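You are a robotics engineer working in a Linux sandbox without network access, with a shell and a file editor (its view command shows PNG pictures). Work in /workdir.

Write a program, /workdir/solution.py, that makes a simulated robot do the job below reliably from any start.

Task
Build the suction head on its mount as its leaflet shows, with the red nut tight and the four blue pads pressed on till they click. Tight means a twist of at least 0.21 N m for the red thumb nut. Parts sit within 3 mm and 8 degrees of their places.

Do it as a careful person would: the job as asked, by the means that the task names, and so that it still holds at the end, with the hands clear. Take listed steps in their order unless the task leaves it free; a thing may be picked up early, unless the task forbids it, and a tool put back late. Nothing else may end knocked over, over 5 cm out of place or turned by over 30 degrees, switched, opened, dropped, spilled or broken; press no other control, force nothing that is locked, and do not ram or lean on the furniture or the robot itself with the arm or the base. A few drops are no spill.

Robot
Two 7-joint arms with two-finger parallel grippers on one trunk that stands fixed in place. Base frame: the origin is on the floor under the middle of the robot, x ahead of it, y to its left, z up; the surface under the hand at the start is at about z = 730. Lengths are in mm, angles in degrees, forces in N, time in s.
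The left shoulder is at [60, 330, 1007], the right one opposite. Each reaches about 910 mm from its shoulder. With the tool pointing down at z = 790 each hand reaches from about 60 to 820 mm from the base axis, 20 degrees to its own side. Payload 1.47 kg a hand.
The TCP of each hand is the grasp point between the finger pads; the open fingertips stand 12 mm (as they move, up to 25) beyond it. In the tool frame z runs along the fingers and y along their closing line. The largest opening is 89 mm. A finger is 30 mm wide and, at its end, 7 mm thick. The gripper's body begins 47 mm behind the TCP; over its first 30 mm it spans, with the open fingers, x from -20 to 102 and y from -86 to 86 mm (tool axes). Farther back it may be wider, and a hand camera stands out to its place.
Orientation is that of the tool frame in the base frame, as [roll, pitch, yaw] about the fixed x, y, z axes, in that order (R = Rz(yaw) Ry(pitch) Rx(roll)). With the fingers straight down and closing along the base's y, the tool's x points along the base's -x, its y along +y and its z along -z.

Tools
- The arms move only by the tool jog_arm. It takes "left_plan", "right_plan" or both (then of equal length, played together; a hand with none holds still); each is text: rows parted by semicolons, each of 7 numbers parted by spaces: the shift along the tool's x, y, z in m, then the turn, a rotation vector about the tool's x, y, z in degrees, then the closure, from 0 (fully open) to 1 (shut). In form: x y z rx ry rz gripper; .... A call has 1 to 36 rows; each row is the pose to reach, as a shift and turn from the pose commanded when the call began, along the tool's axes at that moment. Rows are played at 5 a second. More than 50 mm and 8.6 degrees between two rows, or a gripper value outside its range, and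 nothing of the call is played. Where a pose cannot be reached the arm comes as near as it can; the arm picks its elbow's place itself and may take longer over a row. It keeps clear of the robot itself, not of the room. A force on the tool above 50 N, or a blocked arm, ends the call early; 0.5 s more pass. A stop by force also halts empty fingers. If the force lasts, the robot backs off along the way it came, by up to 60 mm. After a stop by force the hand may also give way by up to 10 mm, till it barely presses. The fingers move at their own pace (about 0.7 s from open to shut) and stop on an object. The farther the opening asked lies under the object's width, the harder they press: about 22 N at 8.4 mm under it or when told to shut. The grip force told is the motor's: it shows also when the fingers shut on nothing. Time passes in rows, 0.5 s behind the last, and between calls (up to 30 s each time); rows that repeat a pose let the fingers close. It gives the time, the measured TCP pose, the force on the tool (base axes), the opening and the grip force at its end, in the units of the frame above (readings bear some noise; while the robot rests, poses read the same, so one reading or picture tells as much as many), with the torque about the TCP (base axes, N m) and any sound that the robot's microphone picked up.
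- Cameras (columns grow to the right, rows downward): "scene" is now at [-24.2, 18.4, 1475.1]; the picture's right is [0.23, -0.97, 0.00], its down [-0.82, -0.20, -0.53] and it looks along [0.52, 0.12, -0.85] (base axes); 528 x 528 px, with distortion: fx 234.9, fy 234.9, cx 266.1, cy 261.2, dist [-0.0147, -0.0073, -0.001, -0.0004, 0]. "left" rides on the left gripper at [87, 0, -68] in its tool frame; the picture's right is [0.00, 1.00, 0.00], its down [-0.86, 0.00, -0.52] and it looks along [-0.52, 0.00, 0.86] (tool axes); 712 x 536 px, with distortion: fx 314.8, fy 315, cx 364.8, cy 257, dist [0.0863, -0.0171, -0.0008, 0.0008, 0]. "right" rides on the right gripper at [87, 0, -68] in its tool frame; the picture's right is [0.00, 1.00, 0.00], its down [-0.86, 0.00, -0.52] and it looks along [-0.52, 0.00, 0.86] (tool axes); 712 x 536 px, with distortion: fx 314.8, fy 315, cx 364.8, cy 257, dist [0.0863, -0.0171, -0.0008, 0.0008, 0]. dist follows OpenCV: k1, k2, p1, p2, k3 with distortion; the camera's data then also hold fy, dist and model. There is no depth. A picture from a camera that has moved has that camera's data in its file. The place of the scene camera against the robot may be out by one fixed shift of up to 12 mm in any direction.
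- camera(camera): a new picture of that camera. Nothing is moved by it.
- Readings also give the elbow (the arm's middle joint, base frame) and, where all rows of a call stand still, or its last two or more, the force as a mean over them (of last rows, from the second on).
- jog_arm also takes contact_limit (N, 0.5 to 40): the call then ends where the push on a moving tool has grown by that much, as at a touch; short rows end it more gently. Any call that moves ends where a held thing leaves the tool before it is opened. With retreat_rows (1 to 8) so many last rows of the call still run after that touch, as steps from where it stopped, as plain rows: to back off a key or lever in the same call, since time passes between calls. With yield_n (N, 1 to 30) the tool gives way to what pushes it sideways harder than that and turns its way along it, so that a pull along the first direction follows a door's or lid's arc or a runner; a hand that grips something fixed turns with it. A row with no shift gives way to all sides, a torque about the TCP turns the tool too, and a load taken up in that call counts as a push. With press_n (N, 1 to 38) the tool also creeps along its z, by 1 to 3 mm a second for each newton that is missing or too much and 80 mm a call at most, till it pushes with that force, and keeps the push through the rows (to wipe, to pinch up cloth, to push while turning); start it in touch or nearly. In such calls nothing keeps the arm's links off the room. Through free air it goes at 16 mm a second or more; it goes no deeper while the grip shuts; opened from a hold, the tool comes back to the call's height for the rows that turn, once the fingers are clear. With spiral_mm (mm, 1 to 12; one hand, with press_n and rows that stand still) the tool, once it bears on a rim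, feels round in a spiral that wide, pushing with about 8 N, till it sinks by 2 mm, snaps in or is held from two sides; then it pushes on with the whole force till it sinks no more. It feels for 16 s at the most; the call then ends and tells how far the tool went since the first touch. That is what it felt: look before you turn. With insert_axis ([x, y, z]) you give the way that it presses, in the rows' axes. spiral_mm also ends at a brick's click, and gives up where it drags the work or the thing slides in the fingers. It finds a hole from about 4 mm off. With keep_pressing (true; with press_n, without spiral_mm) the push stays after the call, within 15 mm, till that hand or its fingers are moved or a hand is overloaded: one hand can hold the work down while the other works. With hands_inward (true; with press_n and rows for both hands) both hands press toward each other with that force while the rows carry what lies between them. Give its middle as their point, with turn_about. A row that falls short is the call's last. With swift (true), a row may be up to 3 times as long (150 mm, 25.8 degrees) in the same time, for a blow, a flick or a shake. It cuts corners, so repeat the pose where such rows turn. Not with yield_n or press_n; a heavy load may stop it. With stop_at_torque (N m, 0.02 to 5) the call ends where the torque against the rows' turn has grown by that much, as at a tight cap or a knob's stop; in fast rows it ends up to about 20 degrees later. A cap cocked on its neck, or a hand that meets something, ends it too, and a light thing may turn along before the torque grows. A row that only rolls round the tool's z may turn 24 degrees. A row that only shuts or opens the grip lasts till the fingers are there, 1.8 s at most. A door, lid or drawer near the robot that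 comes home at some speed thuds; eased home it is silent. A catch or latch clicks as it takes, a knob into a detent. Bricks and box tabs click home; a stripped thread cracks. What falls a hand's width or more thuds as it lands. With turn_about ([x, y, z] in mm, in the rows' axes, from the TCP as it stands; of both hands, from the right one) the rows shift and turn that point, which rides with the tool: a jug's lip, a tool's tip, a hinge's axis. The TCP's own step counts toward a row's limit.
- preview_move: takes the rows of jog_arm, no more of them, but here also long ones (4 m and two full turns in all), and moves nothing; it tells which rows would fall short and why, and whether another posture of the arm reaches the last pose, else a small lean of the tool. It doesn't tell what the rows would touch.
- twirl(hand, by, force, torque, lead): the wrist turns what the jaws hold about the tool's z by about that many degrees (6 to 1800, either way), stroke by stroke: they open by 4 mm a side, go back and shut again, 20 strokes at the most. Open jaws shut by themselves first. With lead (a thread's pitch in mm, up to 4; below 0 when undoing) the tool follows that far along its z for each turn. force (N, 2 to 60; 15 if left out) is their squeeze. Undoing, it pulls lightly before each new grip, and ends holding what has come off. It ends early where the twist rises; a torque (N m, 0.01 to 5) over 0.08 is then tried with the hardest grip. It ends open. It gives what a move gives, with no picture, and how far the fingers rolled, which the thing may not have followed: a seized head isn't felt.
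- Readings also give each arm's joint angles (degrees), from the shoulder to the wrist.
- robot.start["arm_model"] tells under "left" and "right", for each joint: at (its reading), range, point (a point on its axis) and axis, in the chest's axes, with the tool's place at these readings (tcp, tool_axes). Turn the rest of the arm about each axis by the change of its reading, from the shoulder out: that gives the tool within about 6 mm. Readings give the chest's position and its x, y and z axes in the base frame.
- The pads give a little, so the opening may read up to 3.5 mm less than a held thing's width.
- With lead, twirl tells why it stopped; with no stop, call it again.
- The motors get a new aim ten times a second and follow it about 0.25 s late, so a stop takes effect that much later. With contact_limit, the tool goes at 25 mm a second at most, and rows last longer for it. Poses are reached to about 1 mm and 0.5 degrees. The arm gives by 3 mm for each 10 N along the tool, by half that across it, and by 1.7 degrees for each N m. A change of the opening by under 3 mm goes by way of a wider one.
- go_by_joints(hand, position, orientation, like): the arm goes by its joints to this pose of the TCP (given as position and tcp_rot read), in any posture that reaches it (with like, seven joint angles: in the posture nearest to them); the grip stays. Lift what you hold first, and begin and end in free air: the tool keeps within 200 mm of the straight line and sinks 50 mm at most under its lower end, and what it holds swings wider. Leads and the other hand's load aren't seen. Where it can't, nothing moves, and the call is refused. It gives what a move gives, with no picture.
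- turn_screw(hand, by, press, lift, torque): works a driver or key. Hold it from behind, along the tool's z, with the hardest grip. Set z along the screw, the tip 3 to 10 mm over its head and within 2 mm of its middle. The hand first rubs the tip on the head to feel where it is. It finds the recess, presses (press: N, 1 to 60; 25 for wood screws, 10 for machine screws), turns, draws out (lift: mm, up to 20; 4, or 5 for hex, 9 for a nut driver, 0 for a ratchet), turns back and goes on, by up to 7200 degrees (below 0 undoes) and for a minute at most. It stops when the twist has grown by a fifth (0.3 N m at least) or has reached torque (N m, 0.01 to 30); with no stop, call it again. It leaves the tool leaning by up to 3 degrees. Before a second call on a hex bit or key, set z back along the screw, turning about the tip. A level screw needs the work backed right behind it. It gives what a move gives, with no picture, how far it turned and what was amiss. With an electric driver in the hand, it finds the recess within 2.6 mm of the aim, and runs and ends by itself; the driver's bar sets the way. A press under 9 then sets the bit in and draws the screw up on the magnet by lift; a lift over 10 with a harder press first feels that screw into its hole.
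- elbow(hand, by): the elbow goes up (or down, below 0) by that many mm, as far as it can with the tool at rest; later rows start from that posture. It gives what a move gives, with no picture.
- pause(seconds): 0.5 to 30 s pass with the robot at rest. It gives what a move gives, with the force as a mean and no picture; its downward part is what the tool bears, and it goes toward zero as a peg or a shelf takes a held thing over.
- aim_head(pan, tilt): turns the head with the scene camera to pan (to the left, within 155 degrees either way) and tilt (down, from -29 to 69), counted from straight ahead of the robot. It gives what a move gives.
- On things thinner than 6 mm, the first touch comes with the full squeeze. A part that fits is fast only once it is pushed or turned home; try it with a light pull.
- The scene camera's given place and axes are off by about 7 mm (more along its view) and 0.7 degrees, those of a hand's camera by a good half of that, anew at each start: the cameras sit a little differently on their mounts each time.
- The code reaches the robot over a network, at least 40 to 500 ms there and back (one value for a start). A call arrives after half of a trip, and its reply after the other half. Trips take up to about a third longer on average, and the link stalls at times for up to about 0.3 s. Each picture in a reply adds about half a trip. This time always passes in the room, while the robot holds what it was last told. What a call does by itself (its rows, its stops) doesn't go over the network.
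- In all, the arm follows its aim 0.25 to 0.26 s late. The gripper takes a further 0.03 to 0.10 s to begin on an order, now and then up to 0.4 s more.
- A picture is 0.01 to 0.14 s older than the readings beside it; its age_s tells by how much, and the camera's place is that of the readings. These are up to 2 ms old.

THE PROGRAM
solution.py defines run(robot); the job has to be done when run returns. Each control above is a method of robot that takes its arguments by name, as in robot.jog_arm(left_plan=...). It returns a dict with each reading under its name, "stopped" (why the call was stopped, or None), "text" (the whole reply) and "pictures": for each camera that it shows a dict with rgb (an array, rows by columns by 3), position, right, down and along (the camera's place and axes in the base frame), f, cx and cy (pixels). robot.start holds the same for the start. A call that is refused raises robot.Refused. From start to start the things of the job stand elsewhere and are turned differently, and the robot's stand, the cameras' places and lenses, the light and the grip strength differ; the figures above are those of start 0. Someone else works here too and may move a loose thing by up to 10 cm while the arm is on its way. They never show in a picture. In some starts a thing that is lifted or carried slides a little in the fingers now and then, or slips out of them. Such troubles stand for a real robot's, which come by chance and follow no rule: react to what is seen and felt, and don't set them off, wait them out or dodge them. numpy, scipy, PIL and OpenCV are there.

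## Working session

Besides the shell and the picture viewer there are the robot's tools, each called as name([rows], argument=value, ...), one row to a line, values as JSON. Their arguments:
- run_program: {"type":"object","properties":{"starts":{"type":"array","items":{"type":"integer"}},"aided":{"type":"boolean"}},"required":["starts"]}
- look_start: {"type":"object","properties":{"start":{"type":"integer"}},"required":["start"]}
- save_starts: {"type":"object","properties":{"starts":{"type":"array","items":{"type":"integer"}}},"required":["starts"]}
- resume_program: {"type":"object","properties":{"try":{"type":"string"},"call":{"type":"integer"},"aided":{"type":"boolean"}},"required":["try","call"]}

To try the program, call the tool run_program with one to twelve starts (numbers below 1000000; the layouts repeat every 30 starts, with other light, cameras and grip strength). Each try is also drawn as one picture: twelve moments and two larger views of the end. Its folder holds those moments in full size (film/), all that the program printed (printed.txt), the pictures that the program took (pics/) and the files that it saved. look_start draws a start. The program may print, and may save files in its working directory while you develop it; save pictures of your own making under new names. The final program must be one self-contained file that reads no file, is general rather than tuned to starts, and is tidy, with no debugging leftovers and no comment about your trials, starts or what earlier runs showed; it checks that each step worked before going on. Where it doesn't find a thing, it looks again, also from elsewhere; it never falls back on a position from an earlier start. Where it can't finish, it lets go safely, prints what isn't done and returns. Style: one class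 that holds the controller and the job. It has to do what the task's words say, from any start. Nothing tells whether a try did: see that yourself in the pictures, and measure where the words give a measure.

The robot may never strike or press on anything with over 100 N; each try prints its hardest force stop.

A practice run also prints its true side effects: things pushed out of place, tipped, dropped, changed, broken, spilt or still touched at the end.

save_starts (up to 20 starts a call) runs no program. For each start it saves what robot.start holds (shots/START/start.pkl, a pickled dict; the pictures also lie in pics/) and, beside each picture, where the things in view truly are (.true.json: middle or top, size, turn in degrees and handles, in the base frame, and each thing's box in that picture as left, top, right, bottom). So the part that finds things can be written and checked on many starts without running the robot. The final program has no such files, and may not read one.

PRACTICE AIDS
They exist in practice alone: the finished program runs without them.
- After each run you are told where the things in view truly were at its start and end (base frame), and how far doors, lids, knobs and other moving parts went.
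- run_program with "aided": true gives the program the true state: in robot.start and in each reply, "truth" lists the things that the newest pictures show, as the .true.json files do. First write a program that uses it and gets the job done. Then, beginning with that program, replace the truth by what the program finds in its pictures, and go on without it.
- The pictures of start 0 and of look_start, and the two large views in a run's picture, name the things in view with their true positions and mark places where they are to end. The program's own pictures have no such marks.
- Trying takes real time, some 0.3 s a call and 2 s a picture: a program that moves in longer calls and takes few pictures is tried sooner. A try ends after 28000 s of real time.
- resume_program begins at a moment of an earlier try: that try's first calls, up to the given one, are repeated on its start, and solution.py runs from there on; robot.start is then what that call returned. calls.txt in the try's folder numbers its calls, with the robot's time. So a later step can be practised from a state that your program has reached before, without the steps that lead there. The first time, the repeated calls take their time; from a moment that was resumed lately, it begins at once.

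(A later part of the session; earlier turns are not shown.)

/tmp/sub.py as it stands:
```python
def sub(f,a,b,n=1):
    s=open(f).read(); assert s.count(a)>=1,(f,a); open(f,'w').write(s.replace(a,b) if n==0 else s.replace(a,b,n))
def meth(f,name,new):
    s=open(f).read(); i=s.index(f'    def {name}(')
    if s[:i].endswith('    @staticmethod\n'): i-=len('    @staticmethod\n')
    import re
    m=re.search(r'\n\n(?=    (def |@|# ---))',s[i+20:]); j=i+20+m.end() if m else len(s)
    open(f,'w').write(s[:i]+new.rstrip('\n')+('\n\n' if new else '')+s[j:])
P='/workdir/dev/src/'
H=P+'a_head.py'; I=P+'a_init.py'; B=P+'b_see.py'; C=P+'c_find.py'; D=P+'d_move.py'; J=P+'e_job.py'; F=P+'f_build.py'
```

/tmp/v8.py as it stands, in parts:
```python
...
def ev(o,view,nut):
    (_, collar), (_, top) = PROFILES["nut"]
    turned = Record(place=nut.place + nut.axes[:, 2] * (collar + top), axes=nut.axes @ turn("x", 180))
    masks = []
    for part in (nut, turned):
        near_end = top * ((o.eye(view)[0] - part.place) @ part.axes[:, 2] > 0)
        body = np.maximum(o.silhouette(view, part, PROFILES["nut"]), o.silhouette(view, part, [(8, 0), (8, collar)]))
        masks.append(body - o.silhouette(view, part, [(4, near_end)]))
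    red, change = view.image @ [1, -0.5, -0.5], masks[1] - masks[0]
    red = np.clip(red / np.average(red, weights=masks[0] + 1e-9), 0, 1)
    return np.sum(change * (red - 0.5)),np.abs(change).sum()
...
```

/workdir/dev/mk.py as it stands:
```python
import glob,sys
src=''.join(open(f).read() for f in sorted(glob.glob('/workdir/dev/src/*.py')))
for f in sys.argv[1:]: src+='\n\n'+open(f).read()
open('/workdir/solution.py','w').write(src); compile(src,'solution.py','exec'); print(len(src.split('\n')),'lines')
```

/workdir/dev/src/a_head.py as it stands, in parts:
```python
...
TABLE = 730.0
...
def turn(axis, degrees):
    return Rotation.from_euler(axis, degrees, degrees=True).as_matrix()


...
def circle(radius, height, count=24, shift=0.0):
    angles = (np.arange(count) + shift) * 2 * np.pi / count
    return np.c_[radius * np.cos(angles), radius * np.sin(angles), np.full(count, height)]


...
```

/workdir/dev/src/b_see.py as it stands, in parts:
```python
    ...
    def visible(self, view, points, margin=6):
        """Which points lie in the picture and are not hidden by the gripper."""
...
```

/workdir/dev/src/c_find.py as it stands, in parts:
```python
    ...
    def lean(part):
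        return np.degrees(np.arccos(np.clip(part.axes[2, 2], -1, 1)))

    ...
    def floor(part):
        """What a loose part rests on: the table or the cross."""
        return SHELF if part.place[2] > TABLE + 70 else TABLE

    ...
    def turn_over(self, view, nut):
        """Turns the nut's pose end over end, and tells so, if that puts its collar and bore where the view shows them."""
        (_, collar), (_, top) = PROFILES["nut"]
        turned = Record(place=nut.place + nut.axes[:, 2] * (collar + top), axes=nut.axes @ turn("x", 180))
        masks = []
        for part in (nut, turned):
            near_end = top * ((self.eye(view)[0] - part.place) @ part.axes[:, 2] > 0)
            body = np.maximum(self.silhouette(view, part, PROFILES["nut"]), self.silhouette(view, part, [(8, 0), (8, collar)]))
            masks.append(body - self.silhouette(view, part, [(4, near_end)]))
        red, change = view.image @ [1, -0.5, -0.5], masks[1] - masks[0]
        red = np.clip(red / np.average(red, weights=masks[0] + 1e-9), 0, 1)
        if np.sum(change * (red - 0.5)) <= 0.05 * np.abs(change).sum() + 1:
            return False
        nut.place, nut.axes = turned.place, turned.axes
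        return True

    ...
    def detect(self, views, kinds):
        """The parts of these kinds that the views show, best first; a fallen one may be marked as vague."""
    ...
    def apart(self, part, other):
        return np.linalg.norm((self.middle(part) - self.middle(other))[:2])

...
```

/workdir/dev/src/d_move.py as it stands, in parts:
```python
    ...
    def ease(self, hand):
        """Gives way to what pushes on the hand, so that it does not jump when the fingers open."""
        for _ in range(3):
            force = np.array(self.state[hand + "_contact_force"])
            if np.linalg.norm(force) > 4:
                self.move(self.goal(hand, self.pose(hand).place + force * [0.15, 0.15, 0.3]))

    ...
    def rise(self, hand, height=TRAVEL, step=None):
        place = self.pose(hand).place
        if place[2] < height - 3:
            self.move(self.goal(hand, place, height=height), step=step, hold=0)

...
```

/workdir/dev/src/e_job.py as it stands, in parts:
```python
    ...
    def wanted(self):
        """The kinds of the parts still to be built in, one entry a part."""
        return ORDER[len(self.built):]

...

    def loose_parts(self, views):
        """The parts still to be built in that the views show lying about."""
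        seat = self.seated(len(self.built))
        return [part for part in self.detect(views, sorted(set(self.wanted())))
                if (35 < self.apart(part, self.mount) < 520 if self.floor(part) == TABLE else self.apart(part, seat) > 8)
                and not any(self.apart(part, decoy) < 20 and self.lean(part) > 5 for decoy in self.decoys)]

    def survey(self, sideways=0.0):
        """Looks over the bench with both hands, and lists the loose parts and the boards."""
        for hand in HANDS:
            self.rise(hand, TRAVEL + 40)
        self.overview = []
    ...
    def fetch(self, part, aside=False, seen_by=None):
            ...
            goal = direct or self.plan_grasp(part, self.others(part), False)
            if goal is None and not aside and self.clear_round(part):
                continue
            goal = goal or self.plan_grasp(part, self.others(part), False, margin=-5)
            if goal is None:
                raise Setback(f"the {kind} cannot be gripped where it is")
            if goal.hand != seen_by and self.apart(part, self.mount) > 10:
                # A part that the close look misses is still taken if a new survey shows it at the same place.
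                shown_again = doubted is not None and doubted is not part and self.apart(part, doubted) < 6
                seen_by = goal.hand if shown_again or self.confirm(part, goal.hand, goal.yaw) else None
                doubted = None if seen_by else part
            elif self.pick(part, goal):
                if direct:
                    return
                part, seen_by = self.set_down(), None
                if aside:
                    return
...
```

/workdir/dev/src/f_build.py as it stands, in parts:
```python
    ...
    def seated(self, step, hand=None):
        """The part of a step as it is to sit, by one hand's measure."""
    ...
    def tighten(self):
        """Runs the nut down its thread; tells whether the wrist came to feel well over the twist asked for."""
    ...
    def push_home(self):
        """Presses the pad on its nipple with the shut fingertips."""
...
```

```bash
cd /workdir; cat dev/src/f_build.py; cat dev/run.py dev/rundbg.py dev/dbg.py dev/drop.py
```

```text
    # ------------------------------------------------------------------ building

    def seated(self, step, hand=None):
        """The part of a step as it is to sit, by one hand's measure."""
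        kind, height, _ = STEPS[step]
        base = self.mounts.get(hand, self.mount)
        place = base.place
        if kind == "pad":
            base = next((part for part in self.built if part.kind == "cross"), base)
            place = base.place + base.axes @ NIPPLES[step - ORDER.index("pad")]
        return Record(kind=kind, place=np.r_[place[:2], TABLE + height], axes=base.axes)

    def hover(self, hand, yaw, tilt=0.0):
        """Goes to where the camera sees the whole stack."""
        height = TRAVEL + 30 * (len(self.built) >= ORDER.index("pad"))
        self.travel(self.within_reach(hand, np.r_[self.mount.place[:2], height], yaw, tilt))

    def insert(self, seat, feelers):
        """Lowers the held part onto its seat. Where it meets a rim, it tries the next shift and turn."""
        hand, slide = seat.hand, STEPS[len(self.built)][2]
        level = slide
        overhang = max(0.0, fingertip(self.held.width) - self.held.offset[2] - 2)      # the fingertips may land first
        for shift, twist in feelers:
            self.settle(self.goal(hand, seat.place + shift + UP * (level + 2), seat.yaw + twist, seat.tilt))
            level, before = self.pose(hand).place[2] - seat.place[2], np.inf
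            while level < before - 4:
                self.move(self.goal(hand, height=seat.place[2] - 5), step=3.0 if level > 30 else 1.6, limit=4)
                level, before = self.pose(hand).place[2] - seat.place[2], level
                if level < min(5.0, slide / 2) + overhang:
                    return True
                self.aims[hand].place = self.pose(hand).place + 0.12 * np.array(self.state[hand + "_contact_force"])
        self.move(self.goal(hand, height=seat.place[2] + slide + 8), step=4, hold=0)
        return False

    def put_on(self):
        """Takes the held part to its seat, and lets go of it there."""
        hand, kind = self.held.hand, self.held.kind
        seat = self.plan_seat(self.held) or self.aims[hand]
        for radius, count in ((0.0, 1), (1.0, 5), (2.0, 9)):
            self.hover(hand, seat.yaw, seat.tilt)
            view = self.check_hold()
            if kind == "pad":
                self.fit([self.built[ORDER.index("cross")]], [view], [(1, 1, 0.3, 0.2, 0.2, 4)])
            seat, self.clicked = self.plan_seat(self.held), False
            if seat is None:
                raise Setback(f"the {kind} cannot be put on as it is held")
            feelers = [(shift, 0.0) for shift in [np.zeros(3), *circle(radius, 0, count)]]
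            if kind in KEYED:
                feelers[1:1] = [(np.zeros(3), side * (3.0 + 2.5 * radius)) for side in (1, -1)]
            now = self.pose(hand)
            if np.linalg.norm((now.place - seat.place)[:2]) > 3 or abs(now.yaw - seat.yaw) > 10:
                self.move(self.goal(hand, seat.place, seat.yaw, seat.tilt, height=TRAVEL))
            if self.insert(seat, feelers):
                break
        else:
            raise Setback(f"the {kind} would not go onto its seat")
        if kind == "pad" and not self.clicked:
            self.move(self.goal(hand, self.pose(hand).place, height=seat.place[2] - 8), step=1.2, limit=8)
        self.placed = True
        self.release()

    def working_hand(self):
        """The hand that is nearest to the present seat, of those that reach it."""
        return min(self.builders(), key=lambda hand: np.linalg.norm(self.pose(hand).place - self.mount.place))

    def inspect(self):
        """The part of the present step as it is seen on its seat or on its way down to it, or None."""
        hand, slide = self.working_hand(), STEPS[len(self.built)][2]
        for wrist in (None, 60, -60):
            bearing = self.bearing(hand, self.mount.place)
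            self.hover(hand, np.clip(self.aims[hand].yaw, bearing - 110, bearing + 110) if wrist is None else bearing + wrist)
            view, target, fits = self.look(hand), self.seated(len(self.built), hand), []
            for above in np.arange(0, slide + 4, 8.0):
                part = Record(kind=target.kind, place=target.place + UP * above, axes=target.axes)
                self.fit([part], [view], [(1, 1, 4, 0.01, 0.01, 3 if part.kind == "cross" else 0.01)])
                part.gap = part.place[2] - target.place[2]
                part.score -= 0.25 * (part.gap > 12)
                fits.append(part)
            part = max(fits, key=lambda part: part.score)
            if part.score > 0.45 and self.apart(part, target) < 3.5 + 0.2 * abs(part.gap) and part.gap > -4:
                return part
        return None

    def tighten(self):
        """Runs the nut down its thread; tells whether the wrist came to feel well over the twist asked for."""
        hand = self.working_hand()
        nut = self.seated(len(self.built), hand)
        goal = self.grasp(nut, hand, self.bearing(hand, nut.place), 0)
        height = goal.place[2] + THREAD / 2
        if np.linalg.norm((self.pose(hand).place - goal.place)[:2]) > 5:
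            self.travel(self.goal(hand, goal.place, goal.yaw, 0, height=TRAVEL))
        self.move(self.goal(hand, goal.place, goal.yaw, 0, height=height + 25), opening=GRIPS["nut"][0] + 16, hold=0)
        for torque in (0.3, 0.3, 0.3, 0.3, 0.26, 0.24):
            if not self.settle(self.goal(hand, goal.place, goal.yaw, 0, height=height), within=0.6):
                raise Setback("the fingers met something on the way to the nut")
            self.state = self.robot.twirl(hand=hand, by=1800, lead=PITCH, torque=torque)
            self.aims[hand], self.openings[hand] = self.pose(hand), self.state[hand + "_grip_width"]
            height = max(self.aims[hand].place[2], goal.place[2])
            if "torque asked" in self.state["text"]:
                return True
        return False

    def push_home(self):
        """Presses the pad on its nipple with the shut fingertips."""
        hand = self.working_hand()
        top = self.seated(len(self.built), hand).place + UP * (PROFILES["pad"][-1][1] + fingertip(0))
        self.travel(self.goal(hand, top, self.bearing(hand, top), 0, height=TRAVEL), opening=0)
        self.settle(self.goal(hand, top + UP * 13), within=1.0)
        for force in (6, 12):
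            if not self.clicked:
                self.move(self.goal(hand, top - UP * 12), step=1.5, limit=force)
        self.ease(hand)
        self.rise(hand, step=10)

    def build_step(self):
        """Builds in the next part of the leaflet, and checks that it sits."""
        kind = ORDER[len(self.built)]
        if not self.placed:
            self.make_way()
            self.fetch(self.choose(kind))
            self.put_on()
        for _ in range(3):
            tight = kind != "nut" or self.tighten()
            if kind == "pad" and not self.clicked:
                self.push_home()
            part = self.inspect()
            if part is None:
                self.take_stock()
                self.placed = self.missing(kind)
                if not self.placed:
                    break
            if tight and (part is None or part.gap < 4):
                self.built.append(self.seated(len(self.built)))
                self.placed = False
                return
            if part and part.gap >= 4 and not (kind == "nut" and tight):
                self.parts, self.placed = [*self.parts, part], False
                self.fetch(part, seen_by=self.working_hand())
                self.put_on()
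        raise Setback(f"the {kind} is not on its seat")

    def free_hands(self):
        """Lifts the hands clear of the work, and sets down what they hold."""
        if self.held:
            self.rise(self.held.hand, step=10)
            self.set_down()
        for hand in HANDS:
            if self.pose(hand).place[2] < TRAVEL - 10:
                self.grip(hand, max(self.openings[hand], self.state[hand + "_grip_width"] + 8))
                self.back_out()
                self.rise(hand, step=10)

    def recover(self):
        """Finds out how things stand after a setback."""
        self.free_hands()
        if not (self.placed and self.inspect()):
            self.survey()
            self.clicked &= self.placed
            self.placed = self.missing(self.wanted()[0]) and (self.placed or self.inspect() is not None)

    def build(self):
        """Does the whole job, going on after setbacks, and says what is left undone."""
        setbacks, unsure = 0, False
        while self.wanted() and setbacks < PATIENCE:
            try:
                if len(self.mounts) < len(HANDS):
                    self.prepare()
                elif unsure:
                    self.recover()
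                unsure = False
                self.build_step()
            except (Setback, self.robot.Refused) as trouble:
                setbacks, unsure = setbacks + 1, True
                self.say(f"Setback: {trouble}")
        for _ in range(3):
            try:
                self.free_hands()
                for hand in HANDS:
                    self.rise(hand)
                    self.move(self.parking(hand), hold=0)
                break
            except (Setback, self.robot.Refused) as trouble:
                self.say(f"Setback: {trouble}")
        self.say("Not done: " + ", ".join(self.wanted()) if self.wanted() else "The suction head is built.")

    @staticmethod
    def say(text):
        print(text)
def run(robot):
    Builder(robot).build()
def run(robot):
    b=Debug(robot)
    try: b.build()
    except Exception: log('## CRASH',traceback.format_exc())
    print(''.join(l[:230]+('' if len(l)<=230 else '\n') for l in open('log.txt') if l.startswith('##') or l.startswith('  File') or 'Error' in l))
import pickle,time,traceback
np.set_printoptions(precision=2,suppress=True,linewidth=200)
LOG=open('log.txt','w')
def log(*a):
    print(*a,file=LOG,flush=True)
class Spy:
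    LIMIT=1900
    def __init__(s,r):
        s.r=r; s.start=r.start; s.Refused=r.Refused; s.n=0; s.last=r.start; s.truth=r.start.get('truth')
        if not all(h in (r.start.get('pictures') or {}) for h in HANDS):
            s.start=dict(r.start,pictures={h:r.camera(camera=h)['pictures'][h] for h in HANDS})
    def __getattr__(s,name):
        def call(**kw):
            if s.last['t']>s.LIMIT: raise RuntimeError('too long')
            s.n+=1; L=getattr(s.r,name)(**kw)
            if 'truth' in L: s.truth=L['truth']
            if name=='camera':
                pickle.dump({'pictures':{h:{k:v for k,v in p.items() if k!='rgb'} for h,p in L['pictures'].items()},'truth':L.get('truth'),'last':{k:v for k,v in s.last.items() if k not in('pictures','truth','text')},'err':{h:c.error.copy() for h,c in s.b.cameras.items()},'mem':{k:getattr(s.b,k) for k in ('parts','built','mount','leaflet','held','mounts','boards')},'cams':{h:vars(c).copy() for h,c in s.b.cameras.items()}},open(f'v{s.n:03d}.pkl','wb'))
                log(f'{s.n} camera',kw['camera']); return L
            if name=='preview_move': return L
            s.last=L
            hs=[h for h in HANDS if h+'_plan' in kw or kw.get('hand')==h]
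            x=[l[:150] for l in L['text'].split('\n') if not l.startswith(('left_','right_','chest','head','t:')) and 'joints allow' not in l]
            for h in hs:
                p=s.b.aims[h]
                log(f"{s.n} {name[:3]} {h[0]} t{L['t']} at",L[h+'_position'],'err',(np.array(L[h+'_position'])+UP*s.b.cameras[h].error[6]-p.place).round(1),f'y{p.yaw:.0f} t{p.tilt:.0f}','j7',L[h+'_joint angles'][6],'F',L[h+'_contact_force'],'w',L[h+'_grip_width'],*([f"lim{kw['contact_limit']}"] if 'contact_limit' in kw else []),*x)
            return L
        return call
def pp(p): return f"{p.kind} {p.place.round(2)} yaw {heading(p.axes[:,0]):.1f} lean {np.degrees(np.arccos(np.clip(p.axes[2,2],-1,1))):.1f} s{getattr(p,'score',-1):.2f}"
class Debug(Builder):
    def __init__(s,robot):
        s.lastfit=None; spy=Spy(robot); spy.b=s; super().__init__(spy)
    def tru(s,kind,near):
        T=s.robot.truth or []; T=T.get('things',[]) if isinstance(T,dict) else T
        name={'nut':'red thumb','filter':'white filter','seal':'orange seal','pad':'suction pad'}.get(kind,kind)
        T=sorted([t for t in T if name in t['name']],key=lambda t:np.linalg.norm(np.array(t['centre'])-near))[:1]
        return [(t['centre'],t['yaw'],t['tilt']) for t in T]
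    def survey(s,*a):
        super().survey(*a); log('SURVEY',s.mount and pp(s.mount),s.leaflet and (s.leaflet.foot,heading(s.leaflet.away),s.leaflet.ends),len(s.boards)); [log('   ',pp(p),s.tru(p.kind,p.place)) for p in s.parts]
    def calibrate(s,h):
        try: super().calibrate(h)
        finally: e=s.cameras[h].error; log('CALIB',h,e[:3],np.degrees(e[3:6]),e[6:],pp(s.mount))
    def confirm(s,part,hand,yaw):
        a=pp(part); r=super().confirm(part,hand,yaw); log('CONFIRM',r,a,'->',pp(part),s.tru(part.kind,part.place),len(s.parts)); return r
    def detect(s,views,kinds,*a):
        F=super().detect(views,kinds,*a)
        if len(views)==1: log('   seen',[f'{p.kind} {p.place[0]:.0f},{p.place[1]:.0f},{p.place[2]:.0f} {p.score:.2f}'+('' if p.axes[2,2]>.99 else f' up{p.axes[2,2]:.1f}') for p in F])
        return F
    def fit(s,parts,*a,**k):
        super().fit(parts,*a,**k); s.lastfit=max([parts[0]]+([s.lastfit] if s.lastfit else []),key=lambda p:p.score)
    def check_hold(s):
        s.lastfit=None; o=s.held.offset.copy(); v=super().check_hold(); c=s.carried()
        log('HOLD',s.held.kind,o,'->',s.held.offset,f'tilt {s.upright_tilt(s.held):.1f} score {s.lastfit.score:.2f}','mid',s.middle(c),s.tru(c.kind,c.place)); return v
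    def inspect(s):
        s.lastfit=None; r=super().inspect(); t=s.seated(len(s.built)); log('INSPECT',r if r is None else round(r.gap,1),pp(s.lastfit),'want',t.place,s.tru(t.kind,t.place)); return r
    def insert(s,seat,feelers):
        n=s.robot.n; r=super().insert(seat,feelers); log('INSERT',s.held.kind,r,'calls',s.robot.n-n,'rel',s.pose(seat.hand).place-seat.place,'clicked',s.clicked); return r
    def build_step(s):
        k=s.wanted()[0]; log('STEP',len(s.built),k,'t',s.state['t']); super().build_step()
    def set_down(s):
        p=super().set_down(); log('SETDOWN',pp(p)); return p
    def say(s,*a): log('##',f't{s.state["t"]:.0f} step{len(s.built)}',*a)
class Drop(Debug):
    dropped=-1; CH=0.5
    def put_on(s):
        n=len(s.built)
        if n>s.dropped:
            s.dropped=n; rng=np.random.default_rng(int(s.mount.place[0]*1000)+n)
            if (rng.random()<s.CH or n in (6,7)) and n not in (9,10):
                h=s.held.hand; s.rise(h); a=s.pose(h).place; b=np.r_[s.mount.place[:2],TRAVEL]; f=rng.uniform(0,0.9)
                s.travel(s.within_reach(h,a+f*(b-a),s.aims[h].yaw,np.clip(s.aims[h].tilt+rng.uniform(-25,25),-20,30),600))
                held,s.held=s.held,None; at=s.pose(h).place
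                s.move(s.within_reach(h,at+turn('z',rng.uniform(0,360))[:,0]*rng.uniform(20,70),s.aims[h].yaw,s.aims[h].tilt,610),step=20,opening=held.width+20)
                raise Setback(f'TEST dropped {held.kind} at {(at-s.mount.place).round()}')
        super().put_on()
    def survey(s,*a):
        super().survey(*a)
        T=s.robot.truth or []
def run(robot):
    global PATIENCE; PATIENCE=14; b=Drop(robot); Spy.LIMIT=2100
    try: b.build()
    except Exception: log('## CRASH',traceback.format_exc())
    print(''.join(l[:150]+('' if len(l)<=150 else '\n') for l in open('log.txt') if l.startswith('##') or l.startswith('  File') or 'Error' in l))
```

```bash
cd /workdir; cp -r dev/src /tmp/src_bak5; cat > /tmp/e1.py <<'EOF'
exec(open('/tmp/sub.py').read())
sub(C,"""        turned = Record(place=nut.place + nut.axes[:, 2] * (collar + top), axes=nut.axes @ turn("x", 180))
        masks = []
""","""        turned = Record(place=nut.place + nut.axes[:, 2] * (collar + top), axes=nut.axes @ turn("x", 180))
        if not self.visible(view, circle(8, top) @ nut.axes.T + nut.place).all():
            return False
        masks = []
""")
sub(C,"if np.sum(change * (red - 0.5)) <= 0.05 * np.abs(change).sum() + 1:","if np.sum(change * (red - 0.5)) <= 0.01 * np.abs(change).sum():")
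meth(J,'loose_parts','''    def loose_parts(self, views):
        """The parts still to be built in that the views show lying about."""
        seat, loose = self.seated(len(self.built)), []
        for part in self.detect(views, sorted(set(self.wanted()))):
            fallen = self.lean(part) > 5
            farthest = 350 if fallen and part.score < 0.8 else 520
            astray = 35 < self.apart(part, self.mount) < farthest if self.floor(part) == TABLE else self.apart(part, seat) > 8
            if astray and not (fallen and any(self.apart(part, decoy) < 20 for decoy in self.decoys)):
                loose.append(part)
        return loose
''')
sub(J,"shown_again = doubted is not None and doubted is not part and self.apart(part, doubted) < 6",
 "shown_again = (doubted is not None and doubted is not part and self.apart(part, doubted) < 6\n                               and not getattr(part, \"vague\", False))")
EOF
python3 /tmp/e1.py; cat /tmp/v7.py; cat /tmp/v8.py; cat dev/kin.py
```

```text
exec(open('/workdir/dev/data.py').read().split("if __name__")[0])
import importlib.util,subprocess
subprocess.run('cd /workdir; python3 dev/mk.py dev/run.py',shell=True)
S={}; exec(open('/workdir/solution.py').read(),S); Bd=S['Builder']
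def full(run,n):
    o,v=shot(run,n); b=Bd.__new__(Bd); vars(b).update(vars(o)); b.state=v.last; b.blocked=[]; b.decoys=[]; b.aims={h:b.pose(h) for h in HANDS}; b.look=lambda h:v
    return b,v
if __name__=='__main__':
  for f in sorted(glob.glob('runs/02[2-5]*/log.txt')):
    L=open(f).read().split('\n'); run=f[5:-8]
    for i,l in enumerate(L):
        if l.startswith('HOLD nut'):
            n=next(int(x.split()[0]) for x in L[i::-1] if ' camera' in x)
            b,v=full(run,n)
            if getattr(b,'held',None) is None: continue
            b.check_hold(); print(run,n,round(b.upright_tilt(b.held)),b.held.offset,l[-22:])
  b,v=full('025_start258',308); p=b.detect([v],['nut'])[0]; b.parts=[q for q in b.parts if q.kind!='nut']+[p]
  for m in (2,-5):
    g=b.plan_grasp(p,b.others(p),False,margin=m); print(m,g and (g.hand,g.yaw,g.tilt,g.place))
exec(open('/workdir/dev/data.py').read().split("if __name__")[0])
import multiprocessing as mp
def ev(o,view,nut):
    (_, collar), (_, top) = PROFILES["nut"]
    turned = Record(place=nut.place + nut.axes[:, 2] * (collar + top), axes=nut.axes @ turn("x", 180))
    masks = []
    for part in (nut, turned):
        near_end = top * ((o.eye(view)[0] - part.place) @ part.axes[:, 2] > 0)
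        body = np.maximum(o.silhouette(view, part, PROFILES["nut"]), o.silhouette(view, part, [(8, 0), (8, collar)]))
        masks.append(body - o.silhouette(view, part, [(4, near_end)]))
    red, change = view.image @ [1, -0.5, -0.5], masks[1] - masks[0]
    red = np.clip(red / np.average(red, weights=masks[0] + 1e-9), 0, 1)
    return np.sum(change * (red - 0.5)),np.abs(change).sum()
def one(a):
    run,n=a; o,v=shot(run,n); o.decoys=[]
    T=[t for t in v.truth if t['name']=='red thumb nut']
    if not T or T[0]['centre'][2]>740 or 20<T[0]['tilt']<160 or o.mount is None or not o.cameras[v.hand].error.any(): return
    o.parts=[]; o.turn_over=lambda *a:False
    F=[f for f in o.detect([v],['nut']) if o.lean(f)<5 and np.linalg.norm(f.place[:2]-T[0]['centre'][:2])<10]
    if not F: return
    f=F[0]; s=o.eye(v)[0]-f.place; 
    px=o.project(v,o.middle(f)[None])[0]; r=15.4*315/np.linalg.norm(s)*1.7
    im=cv2.resize(cv2.getRectSubPix(raw(v),(int(2*r),int(2*r)),tuple(px)),(110,110),interpolation=cv2.INTER_CUBIC)
    return (T[0]['tilt']>90,round(np.degrees(np.arccos(s[2]/np.linalg.norm(s)))),round(np.linalg.norm(s)),*np.round(ev(o,v,f),1),round(f.score,2),run,n,im)
A=[(r,n) for r in ('026_start282','026_start267','026_start264','026_start258','026_start276','026_start289','026_start271','025_start240') for n in pics_of(r)[1]]
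with mp.Pool(2) as P: R=[r for r in P.map(one,A,8) if r]
pickle.dump(R,open('/tmp/nutev.pkl','wb'))
inv=sorted([r for r in R if r[0]],key=lambda r:r[1]); up=sorted([r for r in R if not r[0]],key=lambda r:-r[3]/(r[4]+20))
for r in inv+up[:10]: print(*r[:-1])
print(len(up))
ims=[r[-1] for r in inv[:26]+up[:13]]; ims+=[ims[0]*0]*(-len(ims)%13)
cv2.imwrite('/tmp/a.png',np.vstack([np.hstack(ims[i:i+13]) for i in range(0,len(ims),13)]))
import sys,glob,time,numpy as np
sys.path.insert(0,'/workdir/dev')
from layouts import layout
np.set_printoptions(precision=1,suppress=True,linewidth=190)
exec(compile(''.join(open(f).read() for f in sorted(glob.glob('/workdir/dev/src/*.py'))),'src','exec'))
class Rob:
    class Refused(Exception): pass
    def twirl(s,**k): return dict(s.b.state,text='torque asked')
class Kin(Builder):
    def __init__(s,i):
        M,P,T=layout(i); s.i=i; s.notes=[]
        s.robot=Rob(); s.robot.b=s; s.shapes=None
        s.P={h:Record(hand=h,place=np.array([466,460. if h=='left' else -18,1000]),yaw=170.,tilt=0.,axes=tool_axes(170,0)) for h in HANDS}
        s.state={h+k:v for h in HANDS for k,v in (('_grip_width',89),('_contact_force',[0,0,0]))}
        s.aims={h:s.pose(h) for h in HANDS}; s.openings={h:89 for h in HANDS}
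        s.mount=s.leaflet=s.held=s.area=s.retreat=None; s.mounts={}; s.parts=[]; s.built=[]; s.overview=[]; s.boards=np.zeros((0,3)); s.blocked=[]; s.placed=s.clicked=False; s.recovered=0
        s.M=M; s.T=T; s.true=[]
        half={'coupling':43,'seal':2.4,'filter':15,'sleeve':15,'cross':11,'nut':7.3,'pad':13.5}
        for k,c,y,t in P:
            p=Record(kind=k,place=c-UP*half[k],axes=turn('z',y))
            p.place[2]=min(TABLE+RESTS.get(k,np.zeros(1)),key=lambda z:abs(z-p.place[2]))
            if t>170: p.axes=turn('x',180); p.place[2]=757
            s.true.append(p)
        s.worst=99
    def pose(s,h): p=s.P[h]; return Record(hand=h,place=p.place.copy(),yaw=p.yaw,tilt=p.tilt,axes=p.axes)
    def move(s,*goals,step=None,opening=None,hold=1,limit=None):
        for g in goals:
            s.aims[g.hand]=g; a=s.P[g.hand]; pl=g.place.copy(); stop=False
            if opening is not None: s.openings[g.hand]=opening
            if limit and limit<=4 and s.held:
                c=s.carried(); z=s.lowest(Record(kind=c.kind,place=pl+g.axes@s.held.offset,axes=c.axes))
                t=s.seated(len(s.built)); floor=t.place[2]+THREAD*(t.kind=='nut') if s.apart(c,t)<5 else TABLE
                if z<floor: pl[2]+=floor-z; stop=True; s.clicked=True
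            st=s.stretch(g.hand,pl,g.axes); wr=g.yaw-s.bearing(g.hand,pl)
            if st>628 or abs(wr)>140: s.notes.append(f'stretch{st:.0f}/wr{wr:.0f}')
            if s.mount is not None:
                for u in np.linspace(.1,1,10):
                    ax=tool_axes(a.yaw+u*(g.yaw-a.yaw),a.tilt+u*(g.tilt-a.tilt)); q=a.place+u*(pl-a.place)
                    w=s.held.width if s.held else s.openings[g.hand]
                    pts=s.gripper(w,w)@ax.T+q
                    r=s.before_leaflet(pts).min()
                    if r<3: s.notes.append(f'leaflet{r:.0f}@{len(s.built)}'); break
            s.P[g.hand]=Record(hand=g.hand,place=pl,yaw=g.yaw,tilt=g.tilt,axes=g.axes)
        return stop
    def grip(s,h,o):
        s.openings[h]=o; return s.span(s.cur) if o==0 else o
    def pick(s,part,goal):
        s.cur=part; s.notes.append(f"{part.kind[:3]}:{goal.hand[0]}{'' if goal.tilt==0 else '/t%.0f'%goal.tilt}"); return super().pick(part,goal)
    def set_down(s):
        p=super().set_down(); s.notes.append(f'>{p.place[0]:.0f},{p.place[1]:.0f}'); return p
    def look(s,h): return None
    cameras={h:Record(place=np.array([86.6,0,-67.3]),error=np.zeros(7)) for h in HANDS}
    def fit(s,parts,*a,**k):
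        for p in parts: p.score=p.shown=1
    def check_hold(s): return None
    def survey(s,sideways=0):
        for h in HANDS: s.move(s.goal(h,[600,175*(1 if h=='left' else -1),1010],0,17))
        if s.mount is None:
            s.mount=Record(kind='mount',place=np.r_[s.M,TABLE],axes=turn('z',90)); s.parts=s.true
            L=[t for t in s.T if 'leaflet' in t['name']]
            if L:
                away=turn('z',L[0]['yaw']+90)[:,0]; s.leaflet=Record(away=away,along=np.cross(UP,away),ends=(-225,225),foot=np.r_[L[0]['centre'][:2],TABLE]-away*96)
            else: s.leaflet=Record(away=np.array([1,0,0.]),along=np.array([0,1,0.]),ends=(-225,225),foot=s.mount.place+[180,0,0])
            B=[]
            for t in s.T:
                if 'board' in t['name'] and t['name'].split()[0] in ('pad','seal'):
                    B+=[np.r_[(t['centre']+turn('z',t['yaw'])@[x,y,0])[:2],738] for x in np.arange(-.5,.51,.04)*t['size'][0] for y in np.arange(-.5,.51,.2)*t['size'][1]]
            s.boards=np.array(B).reshape(-1,3)
            s.boards=np.array([b for b in s.boards if not any(p.place[2]>735 and np.linalg.norm((p.place-b)[:2])<1 for p in s.parts)]).reshape(-1,3)
    def confirm(s,part,hand,yaw):
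        s.travel(s.within_reach(hand, np.r_[s.middle(part)[:2], TRAVEL], yaw, 0), opening=GRIPS[part.kind][0] + 18); return True
    def inspect(s): s.hover(s.working_hand(),s.aims[s.working_hand()].yaw); return Record(gap=0)
    def from_above(s,view,centre,half,scale=1.5):
        t=np.arange(-half,half+.1,scale); pl=centre+np.dstack([*np.meshgrid(t,t,indexing='ij'),np.zeros((len(t),)*2)])
        v=np.ones((len(t),)*2,bool); v[0]=v[-1]=v[:,0]=v[:,-1]=False
        return np.zeros((len(t),len(t),3)),v,pl
    def free_spots(s,near): s.overview=[Record(hand='x')]; r=super().free_spots(near); s.overview=[]; return r
    def say(s,t): s.notes.append('['+t+']')
for i in map(int,sys.argv[1:]) if sys.argv[1:] else range(30):
    k=Kin(i); t=time.time(); k.build(); print(i,f'{time.time()-t:.1f}s',' '.join(k.notes).replace('The suction head is built.','OK')[:420])
```

```bash
cd /workdir; cat > /tmp/e2.py <<'EOF'
exec(open('/tmp/sub.py').read())
sub(F,'''        """Presses the pad on its nipple with the shut fingertips."""''','''        """Presses the pad on its nipple with the shut fingertips; tells whether it clicked."""''')
sub(F,'''        self.ease(hand)
        self.rise(hand, step=10)
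''','''        self.ease(hand)
        self.rise(hand, step=10)
        return self.clicked
''')
sub(F,'''            tight = kind != "nut" or self.tighten()
            if kind == "pad" and not self.clicked:
                self.push_home()
''','''            fast = self.tighten() if kind == "nut" else kind != "pad" or self.clicked or self.push_home()
''')
sub(F,'if tight and (part is None or part.gap < 4):','if fast and (part is None or part.gap < 4):')
sub(F,'not (kind == "nut" and tight):','not (kind in ("nut", "pad") and fast):')
EOF
python3 /tmp/e2.py; sed -n '/def build_step/,/def free_hands/p' dev/src/f_build.py; (timeout 500 python3 /tmp/v7.py 2>&1 | cut -c1-120 | tail -70)
```

```text
    def build_step(self):
        """Builds in the next part of the leaflet, and checks that it sits."""
        kind = ORDER[len(self.built)]
        if not self.placed:
            self.make_way()
            self.fetch(self.choose(kind))
            self.put_on()
        for _ in range(3):
            fast = self.tighten() if kind == "nut" else kind != "pad" or self.clicked or self.push_home()
            part = self.inspect()
            if part is None:
                self.take_stock()
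                self.placed = self.missing(kind)
                if not self.placed:
                    break
            if fast and (part is None or part.gap < 4):
                self.built.append(self.seated(len(self.built)))
                self.placed = False
                return
            if part and part.gap >= 4 and not (kind in ("nut", "pad") and fast):
                self.parts, self.placed = [*self.parts, part], False
                self.fetch(part, seen_by=self.working_hand())
                self.put_on()
        raise Setback(f"the {kind} is not on its seat")

    def free_hands(self):
1346 lines
022_start181 169 0 [-0.89  0.19 28.82] 9.0, 868.0], 82.0, 1)]
022_start182 161 0 [-0.5   0.02 28.17] 6.0, 870.0], -5.0, 1)]
022_start183 182 0 [-1.5   0.2  28.91] 8.0, 869.0], 95.0, 1)]
022_start184 216 -1 [-1.54  0.06 28.93] .0, 868.0], -90.0, 0)]
022_start187 149 -1 [-1.4  -0.03 29.24] .0, 869.0], -82.0, 1)]
022_start187 185 0 [-0.17  0.29 28.49] 8.0, 869.0], 22.0, 1)]
022_start188 168 0 [-0.98  0.23 28.76] 0, 870.0], -172.0, 1)]
022_start188 208 0 [-0.82  0.29 29.43] 2.0, 868.0], 68.0, 1)]
022_start188 219 0 [-0.9   0.29 29.51] 2.0, 869.0], 68.0, 1)]
022_start190 187 0 [-0.57 -0.15 29.55] .0, 866.0], 167.0, 1)]
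022_start190 202 0 [-0.66 -0.14 29.78] .0, 869.0], 166.0, 2)]
022_start195 177 0 [-0.53 -0.03 28.7 ] .0, 869.0], -91.0, 1)]
022_start196 167 -1 [-1.08 -0.2  29.46] 9.0, 869.0], 50.0, 0)]
022_start197 171 -1 [-1.2   0.35 28.44] 2.0, 868.0], 23.0, 1)]
022_start203 207 0 [-0.62  0.27 29.79] 6.0, 868.0], 77.0, 0)]
022_start209 171 -1 [-0.77 -0.05 29.92] .0, 867.0], -11.0, 1)]
024_start214 145 0 [-0.3  -0.13 28.46] 8.0, 869.0], 30.0, 1)]
024_start214 219 22 [-5.11  0.14 29.84] 9.0, 868.0], 49.0, 1)]
024_start220 186 0 [-0.31  0.07 28.74] 0, 868.0], -164.0, 1)]
024_start220 257 16 [-3.9   0.11 30.75] 8.0, 867.0], 60.0, 1)]
024_start220 269 16 [-3.9   0.11 30.78] 8.0, 867.0], 61.0, 1)]
024_start226 162 0 [-1.14 -0.01 29.3 ] 1.0, 869.0], 65.0, 1)]
024_start226 237 22 [-5.08 -0.06 31.01] 6.0, 868.0], 61.0, 2)]
024_start227 196 -1 [-0.13  0.14 29.47] 2.0, 870.0], 25.0, 1)]
024_start227 212 -1 [-0.2   0.15 29.54] 2.0, 869.0], 25.0, 1)]
024_start233 163 -1 [-0.11 -0.03 28.8 ] .0, 869.0], 106.0, 1)]
024_start233 236 -9 [ 0.56 -0.05 29.63] 0.0, 868.0], 60.0, 0)]
025_start240 324 179 [-2.39  0.15 14.6 ]  866.0], -138.0, 180)]
025_start258 239 179 [-1.97 -0.18 14.32] , 867.0], -23.0, 180)]
025_start260 313 -1 [-2.23 -0.01 30.89] 0, 868.0], -155.0, 1)]
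025_start261 236 0 [-0.97 -0.04 30.11] 0, 868.0], -141.0, 0)]
025_start261 307 0 [-1.73 -0.03 29.43] .0, 867.0], -31.0, 1)]
025_start265 227 -1 [-0.12  0.14 28.28] 0, 869.0], -148.0, 1)]
025_start265 266 -1 [ 0.08  0.15 28.84] 0, 869.0], -133.0, 1)]
2 None
-5 ('left', np.float64(-5.860165285874899), 58, array([630.69,  50.08, 757.26]))
```

```bash
cd /workdir; timeout 570 python3 dev/kin.py 2>&1 | cut -c1-260
```

```text
0 6.0s cou:l sea:l fil:l sle:l sea:l pad:l >350,43 cro:l nut:l/t8 pad:l pad:l pad:l pad:l [OK]
1 4.6s cou:l sea:l fil:l sle:l sea:r pad:r >515,-132 cro:r nut:r pad:r pad:l pad:l pad:l [OK]
2 6.5s cou:l sea:l fil:l sle:l sea:l cro:l nut:l pad:l/t8 pad:l pad:l pad:l [OK]
3 5.2s cou:l sea:l fil:l sle:l sea:l cro:l nut:r pad:l pad:l pad:l pad:l [OK]
4 4.8s cou:l sea:l fil:l/t8 sle:l sea:l cro:l nut:l pad:l pad:l pad:r pad:l [OK]
5 4.9s cou:l/t16 >470,113 cou:l sea:l fil:l sle:l/t16 sea:l cro:r/t16 nut:l pad:l pad:l pad:r pad:l [OK]
6 6.4s cou:r sea:r fil:l sle:l sea:l nut:r/t8 >570,148 pad:r >420,13 cro:r nut:l pad:l pad:r pad:r pad:r [OK]
7 6.8s nut:l >365,128 cou:l sea:l fil:l sle:l sea:l cro:r nut:r pad:r pad:r pad:r pad:r [OK]
8 4.3s cou:r sea:r fil:r sle:r sea:r cro:r nut:r pad:l pad:r pad:l pad:r [OK]
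9 6.6s cou:l sea:l fil:l sle:l sea:l pad:l >420,63 cro:r nut:r pad:r pad:r pad:r pad:r [OK]
10 7.2s cou:l sea:l fil:l sle:l sea:l pad:l >385,28 pad:l >580,148 cro:r nut:l pad:l pad:l pad:l pad:l [OK]
11 7.4s cou:l sea:l fil:l sle:l sea:r pad:r >440,153 cro:r nut:r pad:r pad:r pad:r pad:r [OK]
12 7.1s nut:r/t34 >485,-227 cou:l sea:l fil:l sle:l sea:l cro:r nut:r pad:r pad:r pad:r pad:r [OK]
13 7.4s cou:l sea:l fil:l sle:l sea:l cro:r nut:l pad:l pad:l/t8 pad:r pad:r/t16 [OK]
14 4.0s cou:l sea:l fil:l sle:l sea:l cro:l nut:l pad:l pad:l pad:l pad:l [OK]
15 3.5s cou:r sea:r fil:r sle:r sea:r cro:r nut:l pad:r pad:l pad:r pad:r [OK]
16 3.4s cou:l sea:l fil:l sle:l sea:l cro:l/t8 nut:l pad:l pad:l pad:r pad:l/t8 [OK]
17 5.1s cou:l sea:l fil:l sle:r sea:r pad:r >395,118 cro:r nut:l pad:l pad:l pad:l pad:l [OK]
18 7.9s cou:l sea:l fil:l sle:l sea:l nut:l >425,83 cro:r nut:r pad:l pad:r pad:r pad:r [OK]
19 8.9s cou:r sea:r fil:l sle:l sea:l pad:r >580,98 pad:r >490,83 cro:r nut:r pad:r pad:l pad:l pad:r/t-30 >357,-94 pad:r/t-15 >370,-97 pad:r [OK]
20 5.6s cou:l sea:l fil:l sle:l sea:l pad:r >455,-102 cro:r nut:r pad:r pad:r pad:r pad:l [OK]
21 6.3s cou:l sea:l fil:l sle:l sea:l nut:l >490,-182 cro:r nut:r pad:r pad:r pad:r pad:r [OK]
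22 7.2s cou:l sea:l fil:r sle:r sea:l cro:r nut:r pad:r/t-8 pad:r pad:r pad:r [OK]
23 8.7s cou:l sea:l fil:l/t-8 sle:l sea:l pad:r >385,-77 pad:r >445,-152 cro:r nut:r pad:r pad:r pad:r pad:r [OK]
24 10.7s pad:l >320,98 cou:l sea:l fil:l sle:l sea:l pad:l >425,233 pad:l >500,248 cro:r nut:l pad:l pad:l pad:l pad:l [OK]
25 7.6s cou:l sea:l fil:l sle:r/t8 sea:l nut:l >375,-97 cro:r nut:r pad:r pad:r pad:r pad:r [OK]
26 4.8s cou:l sea:l fil:l sle:l sea:l pad:r >475,-182 cro:r nut:l pad:r pad:r pad:r pad:r [OK]
27 5.0s cou:l sea:l fil:l sle:l sea:l cro:r nut:l pad:l pad:r pad:r pad:r [OK]
28 7.7s cou:r sea:r fil:r sle:r sea:r cro:r nut:l/t8 pad:l pad:r pad:l pad:l [OK]
29 6.0s cou:l sea:l fil:l sle:l sea:l pad:l >565,298 cro:l nut:l pad:l/t8 pad:l pad:l pad:l [OK]
```

```bash
cd /workdir; python3 dev/mk.py dev/run.py; awk 'length>120{print FILENAME": "FNR": "length}' dev/src/*.py | wc -l; awk 'length>130{print FILENAME": "FNR": "length}' dev/src/*.py; python3 -m pyflakes solution.py 2>&1 | head; python3 -m pycodestyle --version; python3 -m black --version; grep -h '^INSPECT' runs/02*/log.txt | awk '{k=$3; g=$2; if(g=="None"){n[k]++} else {c[k]++; if(g>m[k])m[k]=g; if(g>=3)b[k]++}} END{for(k in c) print k,c[k],"none",n[k],"max",m[k],">=3:",b[k]}'
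```

```text
1346 lines
36
dev/src/b_see.py: 187: 131
dev/src/c_find.py: 222: 133
dev/src/d_move.py: 260: 131
dev/src/d_move.py: 285: 135
dev/src/e_job.py: 49: 131
dev/src/e_job.py: 171: 132
dev/src/e_job.py: 299: 133
python3.13: No module named pyflakes
cross 42 none  max 0.5 >=3: 
pad 140 none 14 max 1.7 >=3: 
nut 38 none 16 max 0.8 >=3: 
coupling 43 none 10 max 0.6 >=3: 
filter 42 none  max 1.3 >=3: 
seal 86 none  max 2.7 >=3: 
sleeve 42 none  max 2.1 >=3: 
python3.13: No module named pycodestyle
python3.13: No module named black
```

```bash
cd /workdir; awk 'length>120{print substr(FILENAME,9,1)":"FNR":"$0}' dev/src/*.py; python3 - <<'EOF'
import ast,re
s=open('/workdir/solution.py').read(); t=ast.parse(s)
names=[n.name for n in ast.walk(t) if isinstance(n,ast.FunctionDef)]+[x.id for n in t.body if isinstance(n,ast.Assign) for x in n.targets]
print([n for n in names if len(re.findall(r'\b'+n+r'\b',s))<2])
EOF
```

```text
a:12:            self.cameras[hand] = Record(given=tool.T @ np.array([picture["right"], picture["down"], picture["along"]]).T,
b:34:        shapes["low seal"] = self.lathe(PROFILES["seal"], True)[-48:]       # near the bench its side is lost in the shadow
b:69:        bent = np.c_[x * gain + 2 * p1 * x * y + p2 * (r2 + 2 * x * x), y * gain + 2 * p2 * x * y + p1 * (r2 + 2 * y * y)]
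b:95:        return np.where(self.visible(view, points)[:, None], cv2.remap(view.image, pixels, None, cv2.INTER_LINEAR)[0], np.nan)
b:127:        normals *= (np.sign(((self.project(view, points + 0.2 * outward) - pixels) * normals).sum(axis=1)) / lengths)[:, None]
b:181:                    hits, total = hits + np.sum(lengths * real * np.clip(1.8 - np.abs(errors), 0, 1)), total + lengths.sum()
b:185:                    sense = np.c_[normals, -(normals * local[:, :2]).sum(axis=1) / local[:, 2]] * view.lens[0, 0] / local[:, 2:]
b:187:                    rows[:, 6 * i:6 * i + 6] = np.c_[sense @ axes.T @ frame, np.cross(points - part.place, sense @ axes.T) @ frame]
c:38:        """Middle pixel and floor of the patches that have a part's colour and about its size, but for the known parts."""
c:83:        peaks = np.argwhere((best == cv2.dilate(best, np.ones((21, 21)))) & (best > 0.25) & (self.before_leaflet(places) > 0))
c:154:        """Turns the nut's pose end over end, and tells so, if that puts its collar and bore where the view shows them."""
c:162:            body = np.maximum(self.silhouette(view, part, PROFILES["nut"]), self.silhouette(view, part, [(8, 0), (8, collar)]))
c:180:                known = [part for part in seen if part.score > sure] + [part for part in self.built if part.kind == kind]
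c:222:                    contrast, leaflet = strength.max(), Record(away=away, along=along, foot=places[75, 75] + away * 2.0 * (row - 72))
d:30:                        np.hypot(goal.yaw - start.yaw, goal.tilt - start.tilt) / 5.6, 1) for goal, start in zip(goals, starts))
d:41:                axes = tool_axes(start.yaw + share * (goal.yaw - start.yaw), start.tilt + share * (goal.tilt - start.tilt))
d:165:        fingers = [(x, y, tip - back) for x in (-15, 0, 15) for back, out in ((0, 7), (12, 14), (24, 15), (35, 17), (45, 24))
d:216:        return 2 * PROFILES["coupling"][0][0] if part.kind == "coupling" and self.lean(part) > 20 else GRIPS[part.kind][0]
d:232:        return self.goal(hand, spot + ahead * forward - (fingertip(self.span(part)) - past) * axes[:, 2] + UP * lift, yaw, tilt)
d:239:        axes = Rotation.align_vectors([axis * ([0, 1, 0] if by_ends else [1, 0, 1]) + 1e-6], [axis])[0].as_matrix() @ axes
d:260:        return self.best_pose(goals, held.width, held.width + 15, others, reach=634 if held is self.held else 612 if tilt else 628)
d:274:                    if not direct or (tilt == 0 or part.kind != "coupling") and self.plan_seat(held(hand, yaws[0], tilt))]
d:285:            choices = [[way for way, rest in zip(ways, left) if rest < most] for most in (max(20, lean - 80), max(40, lean - 55), 180)]
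d:288:            goal = self.best_pose(goals, width, width + 18, others, margin=margin, entry=ENTRY * (self.lowest(part) < TABLE + 5))
e:21:            astray = 35 < self.apart(part, self.mount) < farthest if self.floor(part) == TABLE else self.apart(part, seat) > 8
e:32:            self.move(*[self.goal(hand, [ahead + sideways / 2, (175 + sideways) * side, TABLE + 280], sideways / 3 * side, tilt)
e:49:            mask = self.tinted("wood", cv2.cvtColor(colours / 255, cv2.COLOR_RGB2HSV)) & valid & (self.before_leaflet(places) > 10)
e:79:        spreads = [(8, 8, 5 if part.kind in RESTS else 0.15, 0.01, 0.01, 0.01 if part.kind in TINTS else 4) for part in parts]
e:130:            self.travel(self.goal(hand, entry.place, goal.yaw, goal.tilt, height=max(TRAVEL, entry.place[2])), width + 18)
e:162:        return Record(kind=self.held.kind, place=now.place + now.axes @ self.held.offset, axes=now.axes @ self.held.axes)
e:170:            part.place, part.axes = pinch + swing @ (part.place - pinch) + now.axes @ [ahead, 0, down], swing @ part.axes
e:171:            self.fit([part], [view], [(3, 1, 3, 0.3, 2, 2 if part.kind == "cross" else 0.01)], (16, 12, 8, 6, 4, 3, 2, 2), now.axes)
e:275:        alike = sorted((part for part in self.parts if part.kind == kind), key=lambda part: self.apart(part, self.mount))
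e:286:                if other is not part and self.apart(other, part) < 130 and self.plan_grasp(other, self.others(other), False):
e:299:                now, later = self.plan_grasp(part, self.others(part), False), self.plan_grasp(part, stack + staying, False, margin=4)
f:71:            self.hover(hand, np.clip(self.aims[hand].yaw, bearing - 110, bearing + 110) if wrist is None else bearing + wrist)
['run', '__init__']
```

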